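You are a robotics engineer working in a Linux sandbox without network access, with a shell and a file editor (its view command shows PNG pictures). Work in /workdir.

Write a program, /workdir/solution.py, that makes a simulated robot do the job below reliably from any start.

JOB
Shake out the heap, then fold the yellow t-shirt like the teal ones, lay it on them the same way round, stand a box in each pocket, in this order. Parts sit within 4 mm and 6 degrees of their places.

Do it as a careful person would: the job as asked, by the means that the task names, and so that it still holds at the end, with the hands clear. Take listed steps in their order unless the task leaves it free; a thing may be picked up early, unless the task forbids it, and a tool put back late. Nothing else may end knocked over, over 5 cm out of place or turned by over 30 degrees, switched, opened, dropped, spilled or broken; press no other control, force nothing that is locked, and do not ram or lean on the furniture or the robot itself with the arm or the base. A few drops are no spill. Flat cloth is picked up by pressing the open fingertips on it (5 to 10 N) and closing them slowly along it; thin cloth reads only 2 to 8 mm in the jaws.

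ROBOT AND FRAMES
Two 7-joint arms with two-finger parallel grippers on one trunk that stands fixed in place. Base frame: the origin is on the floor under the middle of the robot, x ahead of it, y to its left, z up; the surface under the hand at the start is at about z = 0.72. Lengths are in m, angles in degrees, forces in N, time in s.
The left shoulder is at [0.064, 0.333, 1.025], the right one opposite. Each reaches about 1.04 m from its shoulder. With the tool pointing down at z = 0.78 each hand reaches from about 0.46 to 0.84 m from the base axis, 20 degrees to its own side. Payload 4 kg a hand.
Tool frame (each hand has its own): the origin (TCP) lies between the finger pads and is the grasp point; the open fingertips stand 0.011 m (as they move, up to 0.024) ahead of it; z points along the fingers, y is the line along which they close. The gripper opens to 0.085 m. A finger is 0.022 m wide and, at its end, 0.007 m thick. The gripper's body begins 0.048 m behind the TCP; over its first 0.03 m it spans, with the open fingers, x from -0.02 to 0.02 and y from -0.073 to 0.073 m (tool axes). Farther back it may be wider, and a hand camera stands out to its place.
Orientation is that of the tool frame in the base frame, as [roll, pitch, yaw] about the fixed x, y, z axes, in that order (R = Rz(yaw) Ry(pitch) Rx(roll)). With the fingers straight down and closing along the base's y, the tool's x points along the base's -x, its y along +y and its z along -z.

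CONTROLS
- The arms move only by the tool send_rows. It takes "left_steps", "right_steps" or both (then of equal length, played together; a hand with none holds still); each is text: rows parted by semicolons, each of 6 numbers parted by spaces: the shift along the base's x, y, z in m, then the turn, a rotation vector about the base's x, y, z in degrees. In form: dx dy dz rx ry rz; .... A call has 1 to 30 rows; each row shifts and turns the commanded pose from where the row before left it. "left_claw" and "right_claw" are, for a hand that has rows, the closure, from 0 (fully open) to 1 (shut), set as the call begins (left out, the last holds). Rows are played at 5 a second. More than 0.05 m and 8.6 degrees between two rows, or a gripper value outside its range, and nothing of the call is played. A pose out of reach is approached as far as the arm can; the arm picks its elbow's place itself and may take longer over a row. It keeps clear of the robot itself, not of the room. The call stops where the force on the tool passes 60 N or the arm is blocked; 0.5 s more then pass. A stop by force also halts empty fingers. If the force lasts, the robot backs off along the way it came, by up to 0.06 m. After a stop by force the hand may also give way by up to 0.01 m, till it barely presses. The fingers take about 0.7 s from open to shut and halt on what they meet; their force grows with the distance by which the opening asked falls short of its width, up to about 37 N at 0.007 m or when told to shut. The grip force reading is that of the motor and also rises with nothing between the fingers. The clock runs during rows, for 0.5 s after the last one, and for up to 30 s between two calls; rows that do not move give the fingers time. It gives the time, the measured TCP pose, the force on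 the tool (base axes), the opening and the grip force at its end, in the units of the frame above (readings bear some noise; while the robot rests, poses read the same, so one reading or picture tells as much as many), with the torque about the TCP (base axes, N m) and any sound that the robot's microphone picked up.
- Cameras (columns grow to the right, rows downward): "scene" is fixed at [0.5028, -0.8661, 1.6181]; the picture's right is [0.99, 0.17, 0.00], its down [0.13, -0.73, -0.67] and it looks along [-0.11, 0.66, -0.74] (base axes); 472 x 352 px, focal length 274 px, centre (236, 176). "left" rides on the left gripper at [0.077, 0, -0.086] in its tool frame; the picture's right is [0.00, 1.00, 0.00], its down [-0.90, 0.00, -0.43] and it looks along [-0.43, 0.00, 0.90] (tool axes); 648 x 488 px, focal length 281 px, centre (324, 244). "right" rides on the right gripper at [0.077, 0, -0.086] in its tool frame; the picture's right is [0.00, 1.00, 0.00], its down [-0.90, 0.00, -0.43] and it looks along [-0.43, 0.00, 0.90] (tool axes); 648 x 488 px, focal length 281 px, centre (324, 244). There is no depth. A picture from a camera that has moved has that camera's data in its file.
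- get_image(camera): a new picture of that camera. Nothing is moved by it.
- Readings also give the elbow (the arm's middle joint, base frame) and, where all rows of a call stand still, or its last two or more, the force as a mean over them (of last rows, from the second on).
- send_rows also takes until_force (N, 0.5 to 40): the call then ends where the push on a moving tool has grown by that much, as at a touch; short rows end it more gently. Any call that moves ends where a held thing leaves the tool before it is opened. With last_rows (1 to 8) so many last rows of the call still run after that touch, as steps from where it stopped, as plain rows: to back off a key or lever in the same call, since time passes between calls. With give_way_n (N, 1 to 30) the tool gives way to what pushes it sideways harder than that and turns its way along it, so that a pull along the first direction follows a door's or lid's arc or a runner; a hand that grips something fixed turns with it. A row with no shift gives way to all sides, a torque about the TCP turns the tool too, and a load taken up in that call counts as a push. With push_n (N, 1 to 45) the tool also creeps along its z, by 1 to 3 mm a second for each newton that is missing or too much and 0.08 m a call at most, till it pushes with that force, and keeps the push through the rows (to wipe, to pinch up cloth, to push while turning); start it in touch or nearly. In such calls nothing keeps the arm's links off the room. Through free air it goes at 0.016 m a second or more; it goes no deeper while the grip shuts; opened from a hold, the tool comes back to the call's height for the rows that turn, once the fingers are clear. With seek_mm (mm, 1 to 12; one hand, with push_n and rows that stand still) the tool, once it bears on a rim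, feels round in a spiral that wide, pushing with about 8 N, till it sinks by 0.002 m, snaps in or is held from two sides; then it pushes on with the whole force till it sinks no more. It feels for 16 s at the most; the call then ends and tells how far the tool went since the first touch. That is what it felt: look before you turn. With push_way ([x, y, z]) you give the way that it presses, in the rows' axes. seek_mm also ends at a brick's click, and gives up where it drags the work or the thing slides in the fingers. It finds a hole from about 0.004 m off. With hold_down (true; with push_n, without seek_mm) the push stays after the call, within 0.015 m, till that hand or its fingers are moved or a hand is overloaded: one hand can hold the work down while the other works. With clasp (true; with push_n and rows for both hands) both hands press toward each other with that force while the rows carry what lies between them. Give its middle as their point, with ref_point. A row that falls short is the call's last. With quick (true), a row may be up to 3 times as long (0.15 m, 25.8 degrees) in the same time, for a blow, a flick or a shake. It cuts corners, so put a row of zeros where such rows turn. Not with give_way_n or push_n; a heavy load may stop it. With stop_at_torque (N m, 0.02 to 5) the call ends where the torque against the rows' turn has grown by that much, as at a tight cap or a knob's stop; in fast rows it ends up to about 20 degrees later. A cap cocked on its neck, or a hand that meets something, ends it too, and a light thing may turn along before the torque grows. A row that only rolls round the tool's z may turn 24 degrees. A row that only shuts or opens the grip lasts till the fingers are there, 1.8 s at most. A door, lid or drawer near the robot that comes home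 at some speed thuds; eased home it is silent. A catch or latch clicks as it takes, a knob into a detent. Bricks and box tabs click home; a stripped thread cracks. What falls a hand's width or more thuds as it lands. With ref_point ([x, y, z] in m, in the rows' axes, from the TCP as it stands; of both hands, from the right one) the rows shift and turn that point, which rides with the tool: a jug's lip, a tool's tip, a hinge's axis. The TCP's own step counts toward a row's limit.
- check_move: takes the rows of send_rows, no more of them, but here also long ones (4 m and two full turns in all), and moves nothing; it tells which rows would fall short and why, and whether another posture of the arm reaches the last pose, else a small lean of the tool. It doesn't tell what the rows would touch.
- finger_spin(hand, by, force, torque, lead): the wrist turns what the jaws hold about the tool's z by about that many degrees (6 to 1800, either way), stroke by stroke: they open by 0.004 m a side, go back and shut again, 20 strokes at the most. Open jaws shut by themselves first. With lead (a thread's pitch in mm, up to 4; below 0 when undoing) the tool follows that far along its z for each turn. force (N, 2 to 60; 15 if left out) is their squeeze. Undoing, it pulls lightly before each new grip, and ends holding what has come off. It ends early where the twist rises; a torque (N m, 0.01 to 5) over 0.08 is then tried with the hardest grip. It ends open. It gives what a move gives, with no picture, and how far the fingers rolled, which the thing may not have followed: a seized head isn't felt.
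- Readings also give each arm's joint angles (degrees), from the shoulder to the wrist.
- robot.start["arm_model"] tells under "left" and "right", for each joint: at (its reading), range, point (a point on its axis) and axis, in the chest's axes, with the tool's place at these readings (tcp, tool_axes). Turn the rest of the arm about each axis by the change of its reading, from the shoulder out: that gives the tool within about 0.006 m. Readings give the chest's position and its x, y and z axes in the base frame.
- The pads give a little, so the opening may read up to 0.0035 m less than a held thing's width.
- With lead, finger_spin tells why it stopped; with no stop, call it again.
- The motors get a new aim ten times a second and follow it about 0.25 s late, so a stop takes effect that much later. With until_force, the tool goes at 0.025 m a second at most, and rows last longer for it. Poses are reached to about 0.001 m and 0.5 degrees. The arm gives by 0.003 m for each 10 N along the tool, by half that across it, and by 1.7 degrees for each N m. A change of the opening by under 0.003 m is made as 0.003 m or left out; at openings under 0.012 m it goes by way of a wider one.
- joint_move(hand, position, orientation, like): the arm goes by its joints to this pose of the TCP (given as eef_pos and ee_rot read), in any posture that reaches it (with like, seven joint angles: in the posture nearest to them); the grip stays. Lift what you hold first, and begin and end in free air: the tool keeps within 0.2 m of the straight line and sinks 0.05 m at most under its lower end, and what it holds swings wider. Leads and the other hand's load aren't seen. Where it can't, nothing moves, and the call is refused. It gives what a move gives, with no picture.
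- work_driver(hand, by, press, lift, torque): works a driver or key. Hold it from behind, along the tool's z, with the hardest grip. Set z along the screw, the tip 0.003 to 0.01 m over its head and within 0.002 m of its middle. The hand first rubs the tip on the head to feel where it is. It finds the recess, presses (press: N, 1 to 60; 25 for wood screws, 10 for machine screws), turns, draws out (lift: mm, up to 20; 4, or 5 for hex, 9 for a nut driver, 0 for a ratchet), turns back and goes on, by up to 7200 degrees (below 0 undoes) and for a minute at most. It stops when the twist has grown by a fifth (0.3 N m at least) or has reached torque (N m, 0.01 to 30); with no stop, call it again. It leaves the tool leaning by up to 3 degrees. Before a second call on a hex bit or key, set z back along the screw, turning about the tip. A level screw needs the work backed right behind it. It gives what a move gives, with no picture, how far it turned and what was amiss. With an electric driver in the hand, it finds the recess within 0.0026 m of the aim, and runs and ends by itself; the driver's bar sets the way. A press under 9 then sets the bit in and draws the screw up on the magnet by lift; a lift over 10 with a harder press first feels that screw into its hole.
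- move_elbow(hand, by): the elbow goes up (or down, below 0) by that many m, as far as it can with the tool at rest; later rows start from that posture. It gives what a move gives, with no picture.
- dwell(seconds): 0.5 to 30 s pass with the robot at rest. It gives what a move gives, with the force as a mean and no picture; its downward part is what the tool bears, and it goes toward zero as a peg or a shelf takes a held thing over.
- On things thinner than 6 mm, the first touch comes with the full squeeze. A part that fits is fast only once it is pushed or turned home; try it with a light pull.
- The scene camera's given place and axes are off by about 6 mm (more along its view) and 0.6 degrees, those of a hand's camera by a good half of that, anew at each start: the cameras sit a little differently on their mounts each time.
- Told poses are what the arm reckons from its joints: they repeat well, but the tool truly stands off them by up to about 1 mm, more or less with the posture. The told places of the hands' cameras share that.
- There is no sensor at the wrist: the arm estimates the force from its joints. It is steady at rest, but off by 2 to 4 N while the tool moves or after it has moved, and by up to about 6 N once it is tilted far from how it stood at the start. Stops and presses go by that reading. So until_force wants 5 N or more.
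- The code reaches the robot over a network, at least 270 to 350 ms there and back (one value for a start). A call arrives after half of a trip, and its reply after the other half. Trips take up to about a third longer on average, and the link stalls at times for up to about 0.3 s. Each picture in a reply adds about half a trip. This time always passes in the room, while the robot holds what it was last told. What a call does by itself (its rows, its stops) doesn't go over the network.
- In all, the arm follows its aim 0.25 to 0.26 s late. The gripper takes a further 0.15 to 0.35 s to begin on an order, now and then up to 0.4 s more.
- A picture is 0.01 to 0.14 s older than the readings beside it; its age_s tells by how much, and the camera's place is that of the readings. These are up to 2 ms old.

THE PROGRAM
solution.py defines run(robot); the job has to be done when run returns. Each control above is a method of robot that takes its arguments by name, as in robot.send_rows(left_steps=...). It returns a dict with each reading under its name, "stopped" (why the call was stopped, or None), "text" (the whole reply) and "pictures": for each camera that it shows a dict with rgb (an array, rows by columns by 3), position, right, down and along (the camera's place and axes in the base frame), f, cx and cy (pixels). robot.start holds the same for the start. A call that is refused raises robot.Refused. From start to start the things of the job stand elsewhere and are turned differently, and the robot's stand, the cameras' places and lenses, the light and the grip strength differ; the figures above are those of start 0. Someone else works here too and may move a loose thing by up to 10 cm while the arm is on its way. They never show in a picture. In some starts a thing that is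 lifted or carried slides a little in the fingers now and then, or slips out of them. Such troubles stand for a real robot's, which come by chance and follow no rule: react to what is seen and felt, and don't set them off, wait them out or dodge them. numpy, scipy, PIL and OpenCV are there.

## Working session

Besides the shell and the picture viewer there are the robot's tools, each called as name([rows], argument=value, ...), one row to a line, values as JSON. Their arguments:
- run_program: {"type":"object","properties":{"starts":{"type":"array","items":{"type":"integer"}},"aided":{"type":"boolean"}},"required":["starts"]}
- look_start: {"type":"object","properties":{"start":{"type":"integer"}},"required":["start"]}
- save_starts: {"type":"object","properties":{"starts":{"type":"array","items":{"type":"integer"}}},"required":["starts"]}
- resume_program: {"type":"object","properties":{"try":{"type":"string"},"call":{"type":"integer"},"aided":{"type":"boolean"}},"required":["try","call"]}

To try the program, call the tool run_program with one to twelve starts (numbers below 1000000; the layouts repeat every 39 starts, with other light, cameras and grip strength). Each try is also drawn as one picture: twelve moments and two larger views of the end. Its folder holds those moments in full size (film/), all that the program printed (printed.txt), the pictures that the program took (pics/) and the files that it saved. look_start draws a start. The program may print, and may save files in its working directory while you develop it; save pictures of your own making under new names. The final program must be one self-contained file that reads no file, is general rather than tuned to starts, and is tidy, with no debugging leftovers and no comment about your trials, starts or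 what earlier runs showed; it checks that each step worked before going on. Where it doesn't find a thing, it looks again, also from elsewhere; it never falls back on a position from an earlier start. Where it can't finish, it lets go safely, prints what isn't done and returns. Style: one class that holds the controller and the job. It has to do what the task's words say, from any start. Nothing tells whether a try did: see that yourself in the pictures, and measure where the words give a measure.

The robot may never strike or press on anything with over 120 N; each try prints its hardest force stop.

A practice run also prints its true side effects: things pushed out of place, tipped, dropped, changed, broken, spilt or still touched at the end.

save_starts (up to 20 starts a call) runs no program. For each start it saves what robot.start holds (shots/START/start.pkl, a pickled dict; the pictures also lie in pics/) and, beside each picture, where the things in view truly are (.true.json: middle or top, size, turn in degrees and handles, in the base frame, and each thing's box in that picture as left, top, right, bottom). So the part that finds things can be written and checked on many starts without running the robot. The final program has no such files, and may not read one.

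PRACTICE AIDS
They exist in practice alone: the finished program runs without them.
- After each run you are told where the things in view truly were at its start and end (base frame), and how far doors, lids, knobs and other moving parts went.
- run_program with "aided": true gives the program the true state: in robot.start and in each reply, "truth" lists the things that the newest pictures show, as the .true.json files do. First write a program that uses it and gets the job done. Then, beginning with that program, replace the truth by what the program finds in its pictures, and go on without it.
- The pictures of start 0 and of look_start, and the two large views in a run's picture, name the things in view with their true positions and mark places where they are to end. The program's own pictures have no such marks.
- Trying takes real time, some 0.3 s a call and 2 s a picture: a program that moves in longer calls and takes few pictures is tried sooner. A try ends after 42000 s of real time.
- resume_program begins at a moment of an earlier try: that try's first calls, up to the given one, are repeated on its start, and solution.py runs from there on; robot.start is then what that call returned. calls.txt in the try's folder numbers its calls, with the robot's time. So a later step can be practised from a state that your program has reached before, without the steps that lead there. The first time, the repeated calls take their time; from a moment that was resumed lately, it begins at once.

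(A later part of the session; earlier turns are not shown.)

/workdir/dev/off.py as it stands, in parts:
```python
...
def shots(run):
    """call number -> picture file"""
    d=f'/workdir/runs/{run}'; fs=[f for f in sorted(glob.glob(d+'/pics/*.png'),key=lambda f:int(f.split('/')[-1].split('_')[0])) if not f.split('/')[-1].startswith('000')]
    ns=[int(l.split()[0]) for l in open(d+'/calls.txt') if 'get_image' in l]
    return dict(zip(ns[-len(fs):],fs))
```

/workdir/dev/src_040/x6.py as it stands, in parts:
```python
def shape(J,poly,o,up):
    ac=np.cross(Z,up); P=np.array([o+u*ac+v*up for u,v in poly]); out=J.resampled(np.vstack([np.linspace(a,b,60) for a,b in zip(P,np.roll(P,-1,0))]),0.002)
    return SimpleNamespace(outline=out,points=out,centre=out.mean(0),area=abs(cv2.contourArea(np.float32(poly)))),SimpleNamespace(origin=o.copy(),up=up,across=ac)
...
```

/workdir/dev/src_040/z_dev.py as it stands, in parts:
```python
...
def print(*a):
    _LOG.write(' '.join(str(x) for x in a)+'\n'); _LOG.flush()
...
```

View /workdir/dev/a1.png

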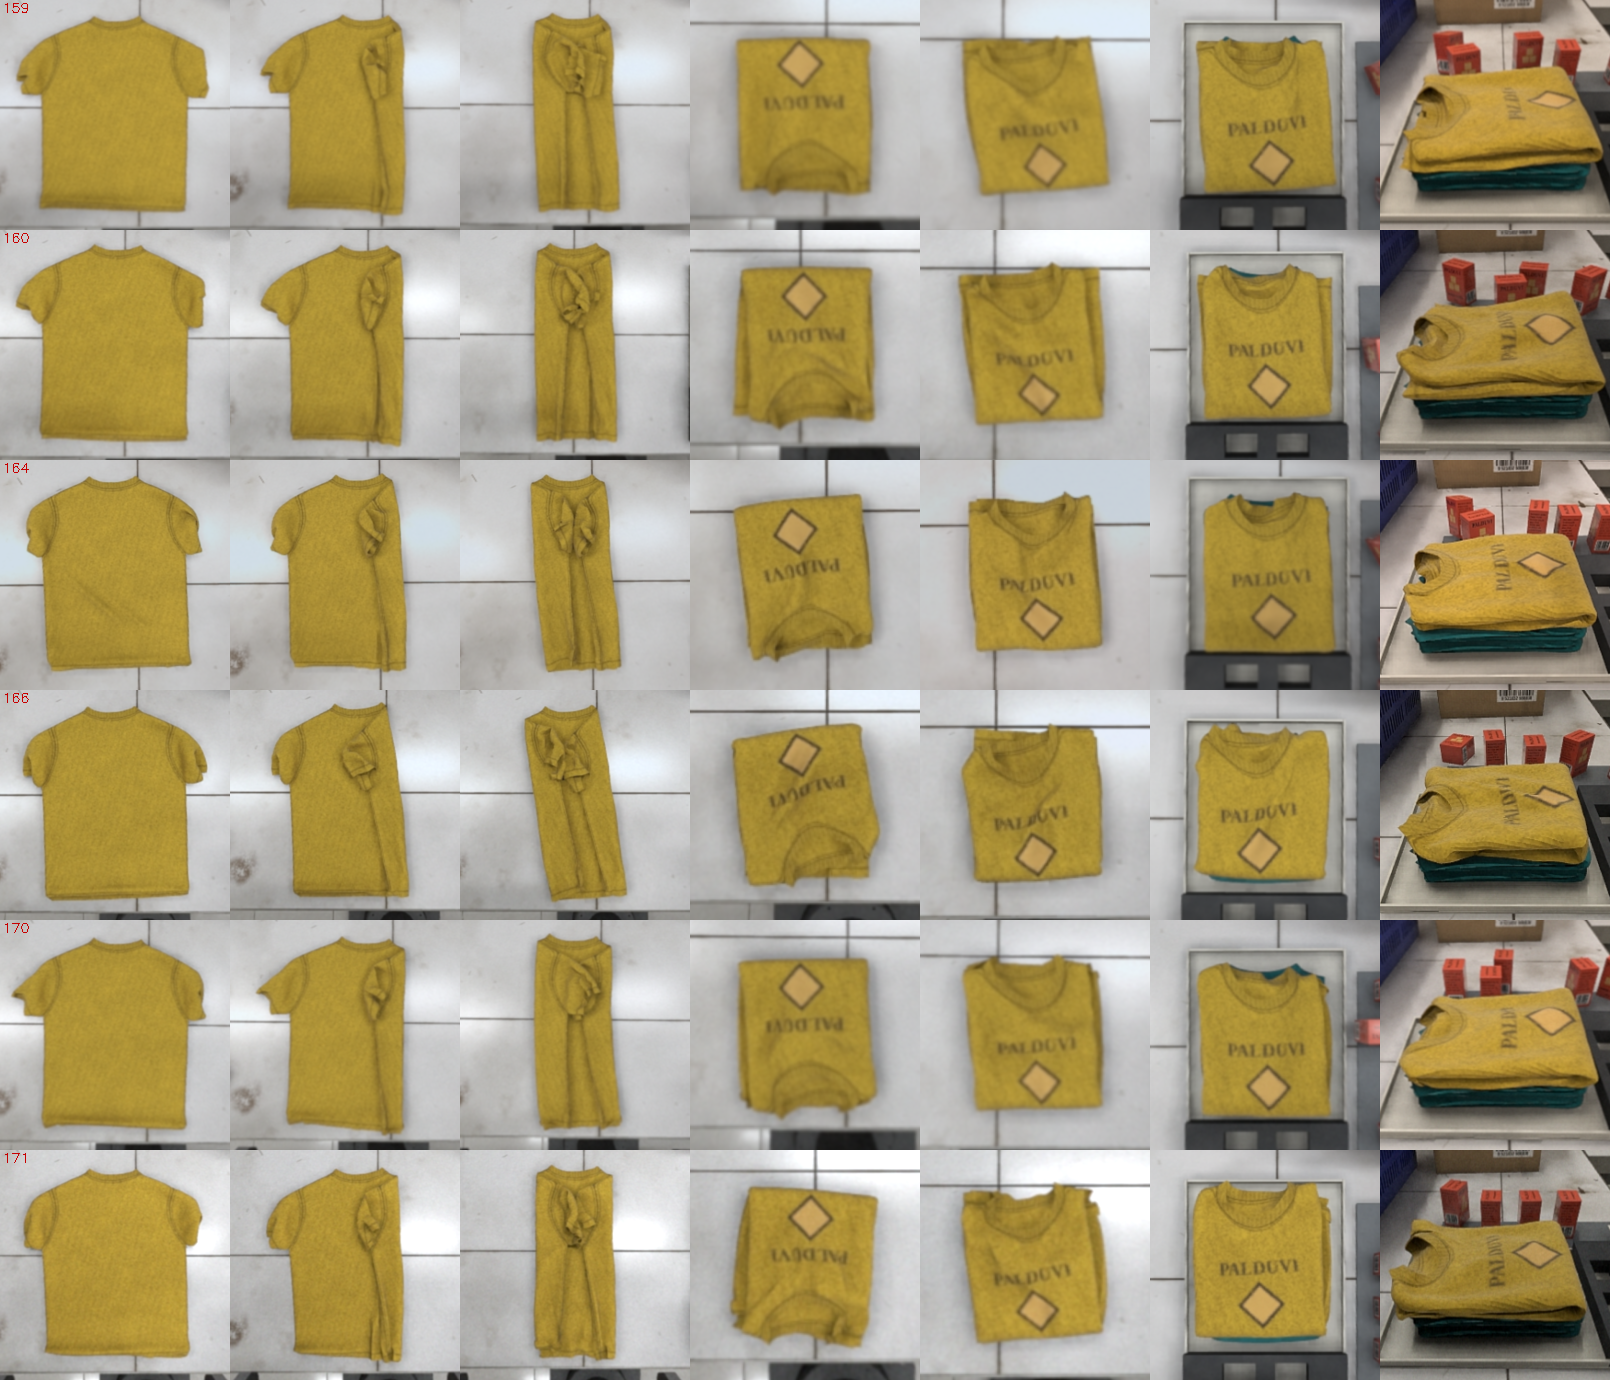

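View /workdir/dev/a2.png

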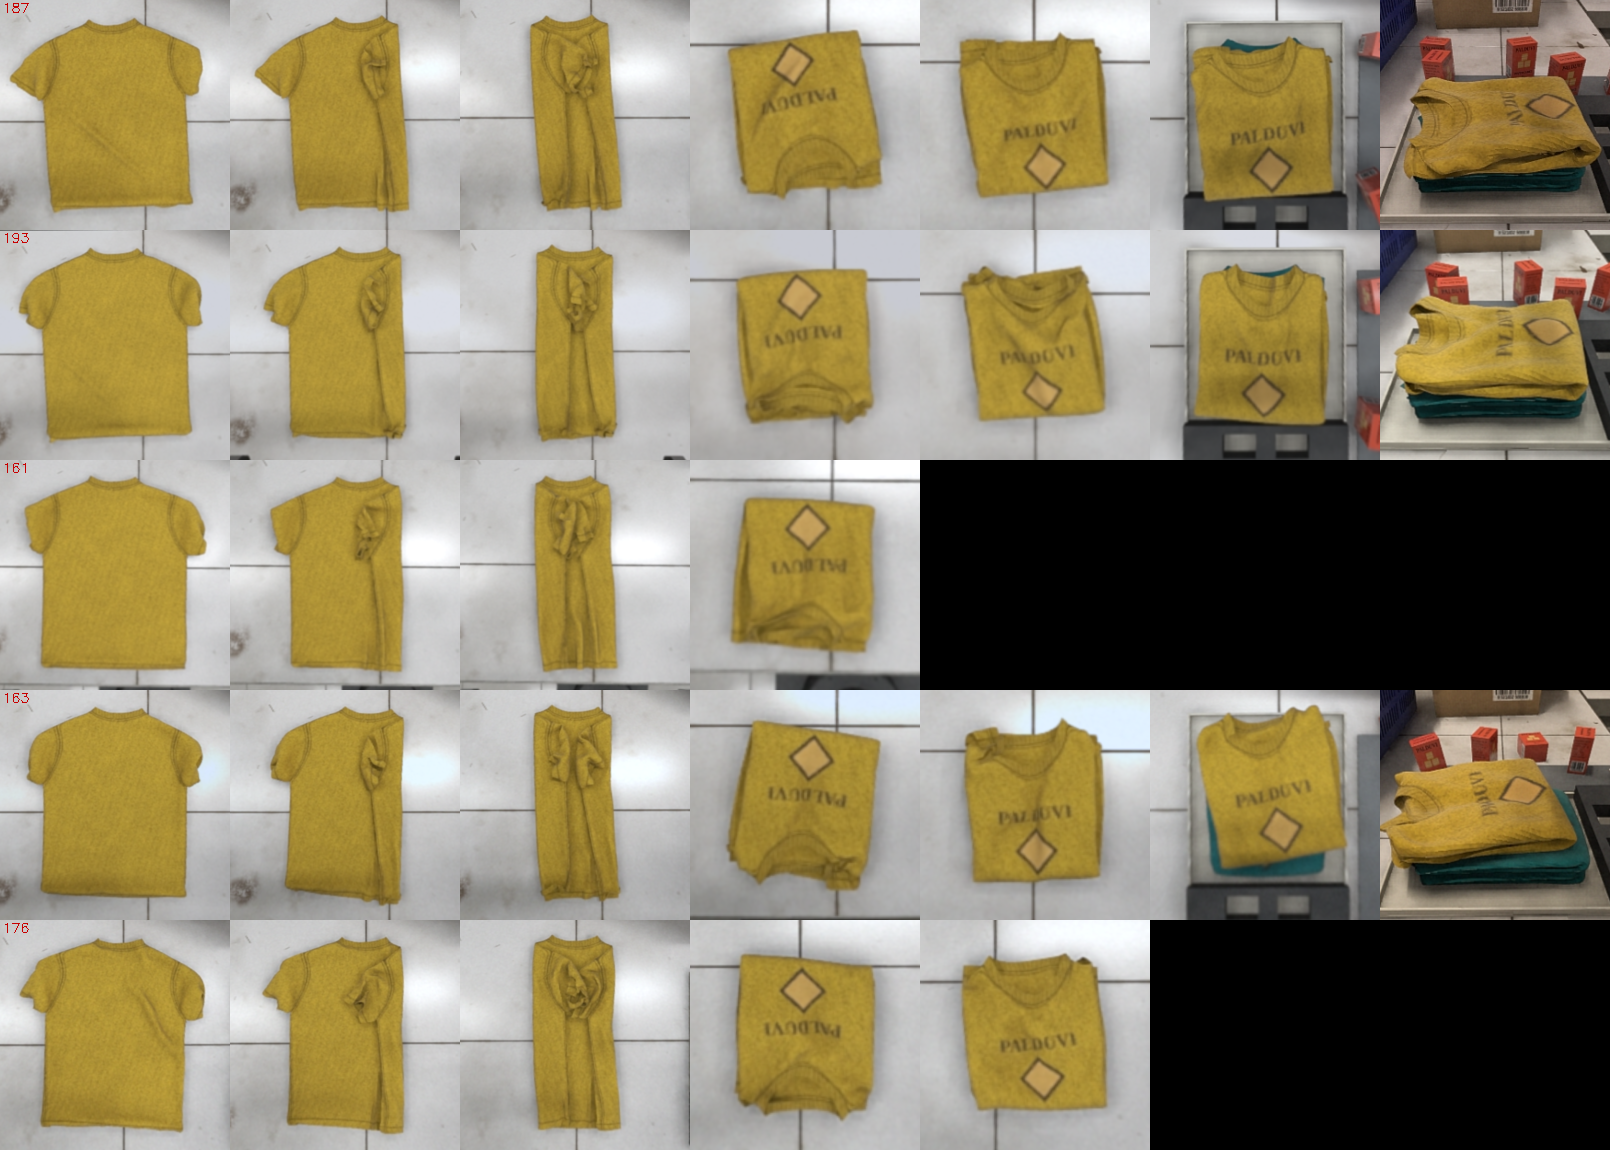

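```bash
cd /workdir/runs; for s in 176 163 160; do echo == $s; grep -B7 -A4 ' laid ' 040_start$s/log.txt | sed -e 's/ j\[[^]]*\]//g' -e 's/, /,/g' | cut -c1-170; done; echo == 161; grep -B6 -A3 slipped 040_start161/log.txt | sed -e 's/ j\[[^]]*\]//g' -e 's/, /,/g' | cut -c1-170; echo == 173; grep ' state ' 040_start173/log.txt | cut -c1-140
```

```text
== 176
  #103 pic left open 0.27 top 0.761 mid [0.423,0.095,0.733] size [0.186 0.196] neck [0.528,0.106,0.73]
#103 t=306 badge 0.73
#103 t=306 packet [0.43  0.097 0.733] 2 L=0.208 W=0.190 filled=0.93 u=-0.009 d=0.042 room=-0.001 out=0.007
  #105 pic right open 0.27 top 0.761 mid [0.423,0.095,0.733] size [0.186 0.196] neck [0.528,0.106,0.73]
#105 t=308 pile [ 0.515 -0.227  0.766] 0.9 0.214 0.177
#106 t=313 press | l [503,171,748,-88,0,6] F[0,-1,8] gap 0.0488 | r [509,33,749,92,0,6] F[-2,-2,7] gap 0.0485
#108 t=321 pinched | l [502,172,756,-88,0,6] F[-1,0,1] gap 0.0070 | r [509,33,757,92,0,6] F[0,0,1] gap 0.0070
#111 t=331 laid | l [563,-159,803,-89,18,6] F[0,0,2] gap 0.0067 | r [566,-298,803,91,-18,6] F[-1,-1,3] gap 0.0067
  #115 pic right open 0.26 top 0.797 mid [0.567,-0.193,0.773] size [0.185 0.177] neck [0.658,-0.203,0.743] [[0.679,-0.12,0.752],[0.495,-0.097,0.761],[0.454,-0.269,0.78],[
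the shirt does not cover the pile
not done: the shirt and the boxes (the shirt could not be folded and laid neatly)
#118 t=346 end
real 1798966839.0481076
== 163
  #101 pic left open 0.26 top 0.757 mid [0.42,-0.002,0.734] size [0.174 0.203] neck [0.521,0.005,0.725]
#101 t=275 badge 0.70
#101 t=275 packet [ 0.428 -0.005  0.733] 4 L=0.213 W=0.186 filled=0.91 u=0.004 d=0.040 room=0.005 out=0.013
  #103 pic right open 0.26 top 0.757 mid [0.42,-0.002,0.734] size [0.174 0.203] neck [0.521,0.005,0.725]
#103 t=277 pile [ 0.515 -0.382  0.766] 2.6 0.213 0.175
#104 t=282 press | l [501,69,748,-85,0,6] F[0,2,8] gap 0.0491 | r [508,-69,748,95,0,6] F[0,0,10] gap 0.0491
#106 t=286 pinched | l [500,70,756,-85,0,6] F[-1,1,0] gap 0.0073 | r [508,-69,757,94,0,6] F[0,0,2] gap 0.0073
#109 t=297 laid | l [560,-310,804,-88,21,12] F[-1,-2,0] gap 0.0073 | r [564,-451,804,93,-18,6] F[-1,0,4] gap 0.0068
  #113 pic right open 0.26 top 0.801 mid [0.54,-0.39,0.779] size [0.178 0.196] neck [0.635,-0.371,0.764] [[0.647,-0.465,0.747],[0.623,-0.289,0.764],[0.429,-0.315,0.779],[
#113 t=306 on pile [ 25. -28.   1.  17.]
  #115 pic left open 0.26 top 0.801 mid [0.54,-0.39,0.779] size [0.178 0.196] neck [0.635,-0.371,0.764] [[0.647,-0.465,0.747],[0.623,-0.289,0.764],[0.429,-0.315,0.779],[0
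#116 t=320 badge 0.69
#116 t=320 packet [ 0.545 -0.391  0.779] 11 L=0.213 W=0.191 filled=0.90 u=0.000 d=0.043 room=-0.001 out=0.011
the shirt does not lie square on the pile
not done: the shirt and the boxes (the shirt could not be folded and laid neatly)
#119 t=324 end
real 1798966718.113426
== 160
  #97 pic left open 0.26 top 0.757 mid [0.439,0.096,0.733] size [0.19  0.203] neck [0.542,0.114,0.727]
#97 t=266 badge 0.56
#97 t=266 packet [0.446 0.094 0.733] 4 L=0.207 W=0.185 filled=0.94 u=0.001 d=0.031 room=0.001 out=0.008
  #99 pic right open 0.26 top 0.757 mid [0.439,0.096,0.733] size [0.19  0.203] neck [0.542,0.114,0.727]
#99 t=268 pile [ 0.566 -0.228  0.766] 0.6 0.213 0.176
#100 t=273 press | l [517,169,749,-86,0,6] F[-1,1,8] gap 0.0487 | r [526,32,748,94,0,6] F[0,-2,7] gap 0.0487
#102 t=280 pinched | l [516,169,758,-85,0,6] F[-1,-1,1] gap 0.0072 | r [526,32,758,95,0,6] F[0,-1,-1] gap 0.0072
#105 t=291 laid | l [613,-161,805,-89,18,6] F[-2,-1,3] gap 0.0067 | r [614,-299,804,91,-18,6] F[-3,-1,1] gap 0.0067
  #109 pic right open 0.26 top 0.804 mid [0.557,-0.229,0.779] size [0.189 0.202] neck [0.658,-0.215,0.773] [[0.656,-0.322,0.775],[0.661,-0.133,0.776],[0.459,-0.143,0.783]
#109 t=299 on pile [-5. -6.  0.  1.]
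  #111 pic left open 0.26 top 0.804 mid [0.557,-0.229,0.779] size [0.189 0.202] neck [0.658,-0.215,0.773] [[0.656,-0.322,0.775],[0.661,-0.133,0.776],[0.459,-0.143,0.783],
#112 t=312 badge 0.69
== 161
  #24 pic left open 0.21 top 0.831 mid [0.831,0.515,0.752] size [0.09  0.223] neck [0.878,0.588,0.725]
  #26 pic left open 0.21 top 0.831 mid [0.831,0.515,0.752] size [0.09  0.223] neck [0.878,0.588,0.725]
#26 t=66 state ['heap'] area=0.029 up=False 
#27 t=70 press | l [923,541,746,160,0,-48] F[-1,1,5] gap 0.0353
#29 t=78 pinched | l [923,541,756,160,0,-48] F[-2,2,2] gap 0.0057
  #30 !! [] stopped in row 15 (left hand): the held thing left the tool; the commanded pose is now the [-4,26,-11,51,-1,77,15] [10,14,3,85,1,68,-7]
the cloth slipped from the fingers
  #34 pic left open 0.26 top 0.819 mid [0.727,0.315,0.745] size [0.211 0.188] neck [0.725,0.232,0.729] [[0.866,0.249,0.723],[0.783,0.443,0.722],[0.622,0.345,0.734],[0.744
  #36 pic left open 0.26 top 0.819 mid [0.727,0.315,0.745] size [0.211 0.188] neck [0.725,0.232,0.729] [[0.866,0.249,0.723],[0.783,0.443,0.722],[0.622,0.345,0.734],[0.744
#36 t=94 state ['heap'] area=0.036 up=False 
== 173
#26 t=66 state ['heap'] area=0.029 up=False 
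#36 t=96 state ['drag'] area=0.040 up=False 
#49 t=135 state ['drag', 'sleeves'] area=0.033 up=False 
#60 t=170 state ['drag'] area=0.048 up=False 
#70 t=198 state ['drag'] area=0.052 up=False 
#83 t=237 state ['drag', 'sleeves'] area=0.085 up=False square=True cover=0.625
```

```bash
cd /workdir/dev; cat st.py | head -20; python st.py 040 173,161 0 7 230; cp a.png a1.png; python - <<'E'
from off import *
S=shots('040_start176'); ks=sorted(S)[-3:]; print(ks)
ims=[cv2.resize(cv2.imread(S[k]),(536,404)) for k in ks]
a=cv2.imread('a1.png'); b=np.hstack(ims); b=cv2.resize(b,(a.shape[1],404)); cv2.imwrite('a.png',np.vstack([a,b]))
E
ls ../runs/040_start176/film
```

```text
from off import *
# st.py run starts [skip] [count] [px]: the pictures behind each 'state' line, with the op that followed
import ast,re
J=mod('a_core.py','b_cloth.py').Job(NS(start={})); ims=[]; a=int(sys.argv[3]) if len(sys.argv)>3 else 0; k=int(sys.argv[4]) if len(sys.argv)>4 else 10; n=int(sys.argv[5]) if len(sys.argv)>5 else 196
for s in sys.argv[2].split(','):
    run=f'{sys.argv[1]}_start{s}'; S=shots(run); t=tray(int(s)); L=open(f'../runs/{run}/log.txt').read().split('\n'); r=[]
    idx=[i for i,l in enumerate(L) if ' state ' in l]
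    for i,j in list(zip(idx,idx[1:]+[len(L)]))[a:a+k]:
        c=int(L[i].split()[0][1:]); p=pic(J,S[max(q for q in S if q<=c)]); sh=J.patch(p,J.is_yellow,np.array([t[0]+.05,t[1]+.45,.722]),.7)
        im,px=canvas(J,p,sh.centre,.3,.6/n); im=cv2.resize(im,(n,n)); last=re.findall(r"'(\w+)'\]",L[i])
        pr=[l for l in L[i:j] if ' press ' in l][:1]
        for h,x,y in re.findall(r"\| ([lr]) \[(-?\d+), (-?\d+)",pr[0]) if pr else []: cv2.circle(im,px((int(x)/1e3,int(y)/1e3)),4,(0,0,255) if h=='r' else (255,0,0),1)
        cv2.putText(im,f"{s} #{c} {last[0] if last else ''}",(2,12),0,.42,(0,0,200),1); r.append(im)
    ims+=r+[r[0]*0]*(k-len(r))
grid(ims,k)
[103, 105, 115]
00_0s.png
01_22s.png
02_46s.png
03_65s.png
04_91s.png
05_114s.png
06_146s.png
07_180s.png
08_212s.png
09_255s.png
10_308s.png
11_346s.png
```

View /workdir/dev/a.png

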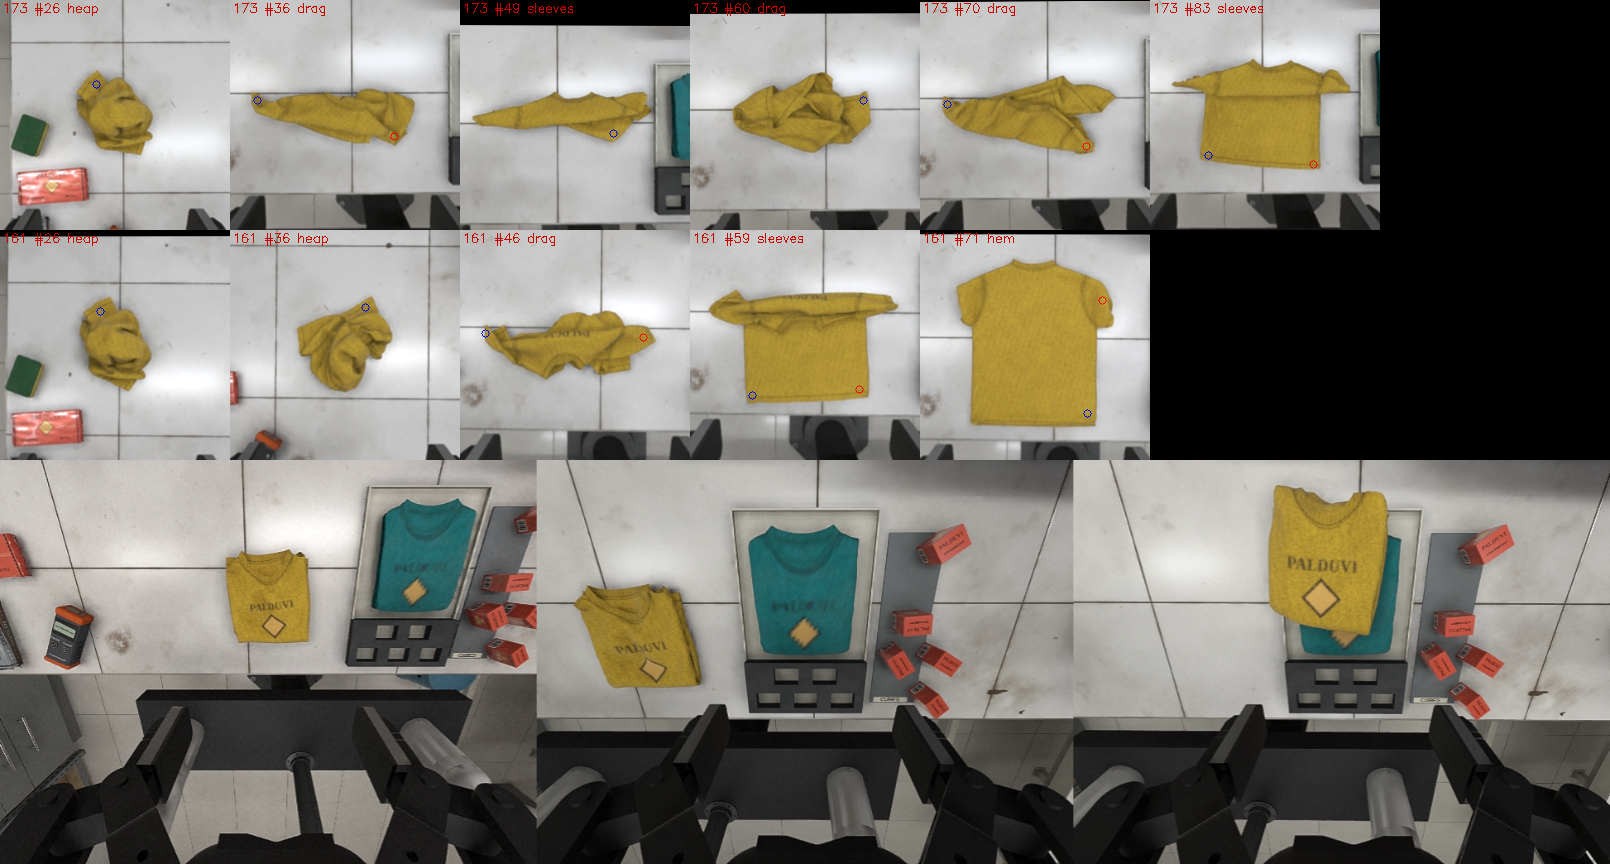

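```bash
cd /workdir/runs; awk '/on pile/{f=1} f' 040_start187/log.txt | grep -vE ' pic |badge|packet' | sed -e 's/ j\[[^]]*\]//g' -e 's/, /,/g' -e 's/ F\[[^]]*\]//g' -e 's/  */ /g' | cut -c1-150 | head -70; grep -h ' spin ' 040_*/log.txt | sed 's/|.*//' | tr '\n' ' '
```

```text
#110 t=299 on pile [-5. 1. 6. 2.]
#117 t=324 pockets [-0.0007 -0.0001 0.0002 0.0201] 0.72
box [ 0.237 -0.558 0.755] tilt 1 share 0.88 err [ 0.3 -0.5 -1.7] yaw 0 truetilt 0 cost 10 1 0.048 [238,-557,781,-96,-2,7] [304,-341,779,180,0,6]
#135 t=357 hover [-0. 0.3 0.2] 1.00 | r [239,-557,832,-96,-2,7] gap 0.0640
#141 t=366 held [-1.4 0. 3. ] [-1. 4. 0.] 0.83 err [-1.6 -0.2 3.4] tilt 3/1 | r [239,-557,806,-97,-2,7] gap 0.0468
#144 t=372 held [ 0.5 1.2 -0.4] [-0. 0. 0.] 0.77 err [-2. 0.6 3.6] tilt 0/3 | r [308,-341,818,-180,-1,10] gap 0.0468
#144 t=372 rim [ 0.2 0.3 -0.2 -54.1] 0.82 | r [308,-341,818,-180,-1,10] gap 0.0468
#147 t=378 held [-0.4 -0.4 -0.6] [ 1. -2. -0.] 0.67 err [-2.4 0.1 3. ] tilt 2/4 | r [308,-340,782,180,-1,10] gap 0.0468
#147 t=378 above 0.0007 off 0.0010 turn 2 0.67 | r [308,-340,782,180,-1,10] gap 0.0468
#153 t=392 pockets [0.0008 0.0001 0.0002 0.0296] 0.89
#153 t=392 sits 1 [1.1] 0.1 0.79
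box [ 0.346 -0.547 0.756] tilt 0 share 0.94 err [ 0.7 -0.6 -1.4] yaw 0 truetilt 0 cost 11 0 0.048 [347,-550,781,110,0,18] [251,-300,779,180,0,18]
#171 t=425 hover [-0.6 0.5 -0.2] 1.00 | r [347,-550,831,111,0,18] gap 0.0640
#177 t=433 held [-1.4 0.8 1.9] [0. 2. 1.] 0.67 err [-1.3 0.6 2.6] tilt 3/0 | r [346,-549,807,111,0,18] gap 0.0464
#180 t=440 held [-0.6 0.1 -0.1] [-0. 1. -0.] 0.77 err [-1.9 0.4 2.9] tilt 1/3 | r [253,-300,816,-179,0,20] gap 0.0464
#180 t=440 rim [ -1.1 -0.3 -0.1 -96.2] 0.81 | r [253,-300,816,-179,0,20] gap 0.0464
#183 t=446 held [-1. -0.7 -0.7] [-0. -1. -0.] 0.62 err [-1.8 -0. 2.7] tilt 1/4 | r [254,-299,780,180,0,21] gap 0.0468
#183 t=446 above 0.0010 off 0.0013 turn 1 0.62 | r [254,-299,780,180,0,21] gap 0.0468
reset right [-107. 34. -71. 125. 18. 57. 66.]
#190 t=464 pockets [-0.0008 -0.0001 0.0005 0.0589] 0.72
#190 t=464 sits 0 [1.0] 0.2 0.86
#190 t=464 sits 1 [1.7] 2.1 0.71
reset right [-118. -73. -62. 117. -50. 101. -39.]
reset right [-98. 49. -83. 137. 25. 61. 78.]
box [ 0.416 -0.622 0.756] tilt 0 share 0.96 err [ 0.4 -0.8 -1.1] yaw 0 truetilt 0 cost 15 3 0.034 [416,-622,782,-162,1,0] [303,-421,780,-90,0,0]
#224 t=555 hover [-1.8 -0.4 0.3] 0.83 | r [416,-621,831,-162,0,0] gap 0.0500
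#230 t=563 held [-0.3 0.5 1.2] [-0. 3. 0.] 0.80 err [-1.8 -0.3 3. ] tilt 3/1 | r [414,-622,807,-162,1,0] gap 0.0328
#233 t=570 held [-0.1 -0.5 -0.7] [ 0. -0. 0.] 0.77 err [-1.6 0.4 2.8] tilt 0/3 | r [303,-418,817,-90,0,3] gap 0.0328
#233 t=570 rim [ 1.2 0.4 -0.5 -214.1] 0.86 | r [303,-418,817,-90,0,3] gap 0.0328
#236 t=576 held [-0.3 0.4 0.3] [-0. -2. -0.] 0.81 err [-2.6 -0.8 3.2] tilt 2/2 | r [305,-419,780,-90,0,3] gap 0.0328
#236 t=576 above 0.0003 off 0.0010 turn 2 0.81 | r [305,-419,780,-90,0,3] gap 0.0328
#242 t=594 pockets [ 0.0013 0.0003 -0.0004 -0.0227] 0.70
#242 t=594 sits 0 [1.0] 0.3 0.73
#242 t=594 sits 1 [1.0] 0.4 0.93
#242 t=594 sits 3 [1.3] 1.9 0.86
reset right [ 13. 29. -70. 124. 40. 78. 117.]
reset right [-90. -38. -95. 120. -25. 71. -80.]
reset right [-38. 31. 70. 133. -20. 80. 153.]
 #345 !! ['right hand out of reach,approached as far as the arm can'] [-63,19,-54,87,15,82,-15] [-36,31,70,134,-20,80,153]
 #347 !! ['right hand out of reach,approached as far as the arm can'] [-63,19,-54,87,15,82,-15] [-36,31,70,134,-20,80,153]
reset right [-36. 31. 70. 134. -20. 80. 153.]
reset right [ 5. 18. 26. 135. -54. -2. 77.]
box [ 0.562 -0.554 0.755] tilt 0 share 0.87 err [ 0.7 -0.1 -2. ] yaw 0 truetilt 0 cost 24 4 0.034 [562,-552,781,-103,0,12] [247,-463,779,90,0,12]
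#365 t=1276 hover [-0.2 0.7 0.3] 0.87 | r [562,-552,830,-103,0,12] gap 0.0504
#371 t=1284 held [-1.2 0.4 0.1] [ 0. 2. -1.] 0.77 err [-0.8 0.2 1.6] tilt 2/1 | r [562,-550,805,-103,0,12] gap 0.0328
#374 t=1293 held [ 1.3 0.4 -0.6] [0. 2. 2.] 0.63 err [-0.7 0.6 1.4] tilt 2/1 | r [247,-464,815,89,0,14] gap 0.0328
#374 t=1293 rim [ -0.4 0. -0. -83.7] 0.65 | r [247,-464,815,89,0,14] gap 0.0328
#377 t=1299 held [-1.3 -0.5 -0.7] [ 0. -0. -1.] 0.71 err [-0.4 1. 1.9] tilt 0/3 | r [248,-464,780,90,0,16] gap 0.0328
#377 t=1299 above 0.0015 off 0.0014 turn 1 0.71 | r [248,-464,780,90,0,16] gap 0.0328
#383 t=1314 pockets [-1.100e-03 -1.000e-04 -3.000e-04 -1.189e-01] 0.74
#383 t=1314 sits 0 [0.9] 0.3 0.90
#383 t=1314 sits 1 [1.5] 3.4 0.86
#383 t=1314 sits 3 [1.2] 0.3 0.78
#383 t=1314 sits 4 [1.1] 0.2 0.94
reset right [ 14. 28. -66. 124. 41. 69. 106.]
reset right [-94. 36. -76. 136. 18. 51. 108.]
box [ 0.573 -0.622 0.756] tilt 1 share 0.93 err [ 0.2 -0.2 -1.5] yaw 0 truetilt 0 cost 18 2 0.048 [574,-620,781,-104,-1,12] [249,-380,779,180,0,12]
#411 t=1376 hover [-0.1 0. -0.7] 1.00 | r [574,-622,831,-104,-1,12] gap 0.0640
#417 t=1385 held [-1.7 0.1 1.2] [-0. 3. -0.] 0.73 err [-1.3 -0.4 2.5] tilt 3/1 | r [575,-620,805,-104,-1,12] gap 0.0468
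#420 t=1393 held [ 0.3 0.6 -0.2] [-0. 1. 0.] 0.70 err [-1.3 -0.1 2.9] tilt 1/3 | r [252,-380,815,179,0,15] gap 0.0468
#420 t=1393 rim [ 0.5 -0.8 0.7 -32.6] 0.63 | r [252,-380,815,179,0,15] gap 0.0468
#423 t=1399 held [ 1.9 -0.2 -4.2] [ 0. 12. -0.] 0.52 err [ 0.6 -0. -0.5] tilt 12/4 | r [252,-381,780,180,-1,16] gap 0.0468
#423 t=1399 above 0.0003 off 0.0046 turn 12 0.52 | r [252,-381,780,180,-1,16] gap 0.0468
#425 t=1402 held [-0.5 0.2 0.2] [-0. -1. -0.] 0.73 err [-1.1 0.5 3.5] tilt 1/5 | r [253,-381,815,179,0,16] gap 0.0468
#425 t=1402 rim [ 0.2 -1.2 0.6 -24.8] 0.45 | r [253,-381,815,179,0,16] gap 0.0468
#428 t=1408 held [ 2.3 0.7 -4.4] [ 1. 14. 0.] 0.43 err [ 0.4 1.3 -1.4] tilt 14/4 | r [252,-381,780,179,-1,15] gap 0.0468
#428 t=1408 above 0.0006 off 0.0050 turn 14 0.43 | r [252,-381,780,179,-1,15] gap 0.0468
#430 t=1410 held [ 0.3 -0. 0.4] [ 0. -1. 0.] 0.70 err [-1. 0.9 3.6] tilt 1/4 | r [253,-381,816,179,0,15] gap 0.0468
#430 t=1410 rim [ 0.3 -1.1 0.6 -10.2] 0.40 | r [253,-381,816,179,0,15] gap 0.0468
#433 t=1416 held [ 2.2 -0.5 -4.7] [ 0. 14. 0.] 0.52 err [ 1.4 -0.1 -2. ] tilt 14/4 | r [252,-381,780,179,0,15] gap 0.0468
#91 t=263 spin [0.5, 1.0, 10.4] #92 t=254 spin [-1.3, -1.1, 9.4] #96 t=263 spin [-2.6, -0.5, 6.8] #95 t=266 spin [-1.4, 2.2, 12.8] #91 t=254 spin [0.7, 1.7, 7.7] #91 t=254 spin [-1.6, 0.4, 10.4] #92 t=252 spin [-1.8, 1.0, 9.0] #98 t=294 spin [-1.2, -0.5, 9.1] #93 t=252 spin [0.1, 2.5, 7.1] #93 t=242 spin [0.9, -0.2, 10.7] 
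```

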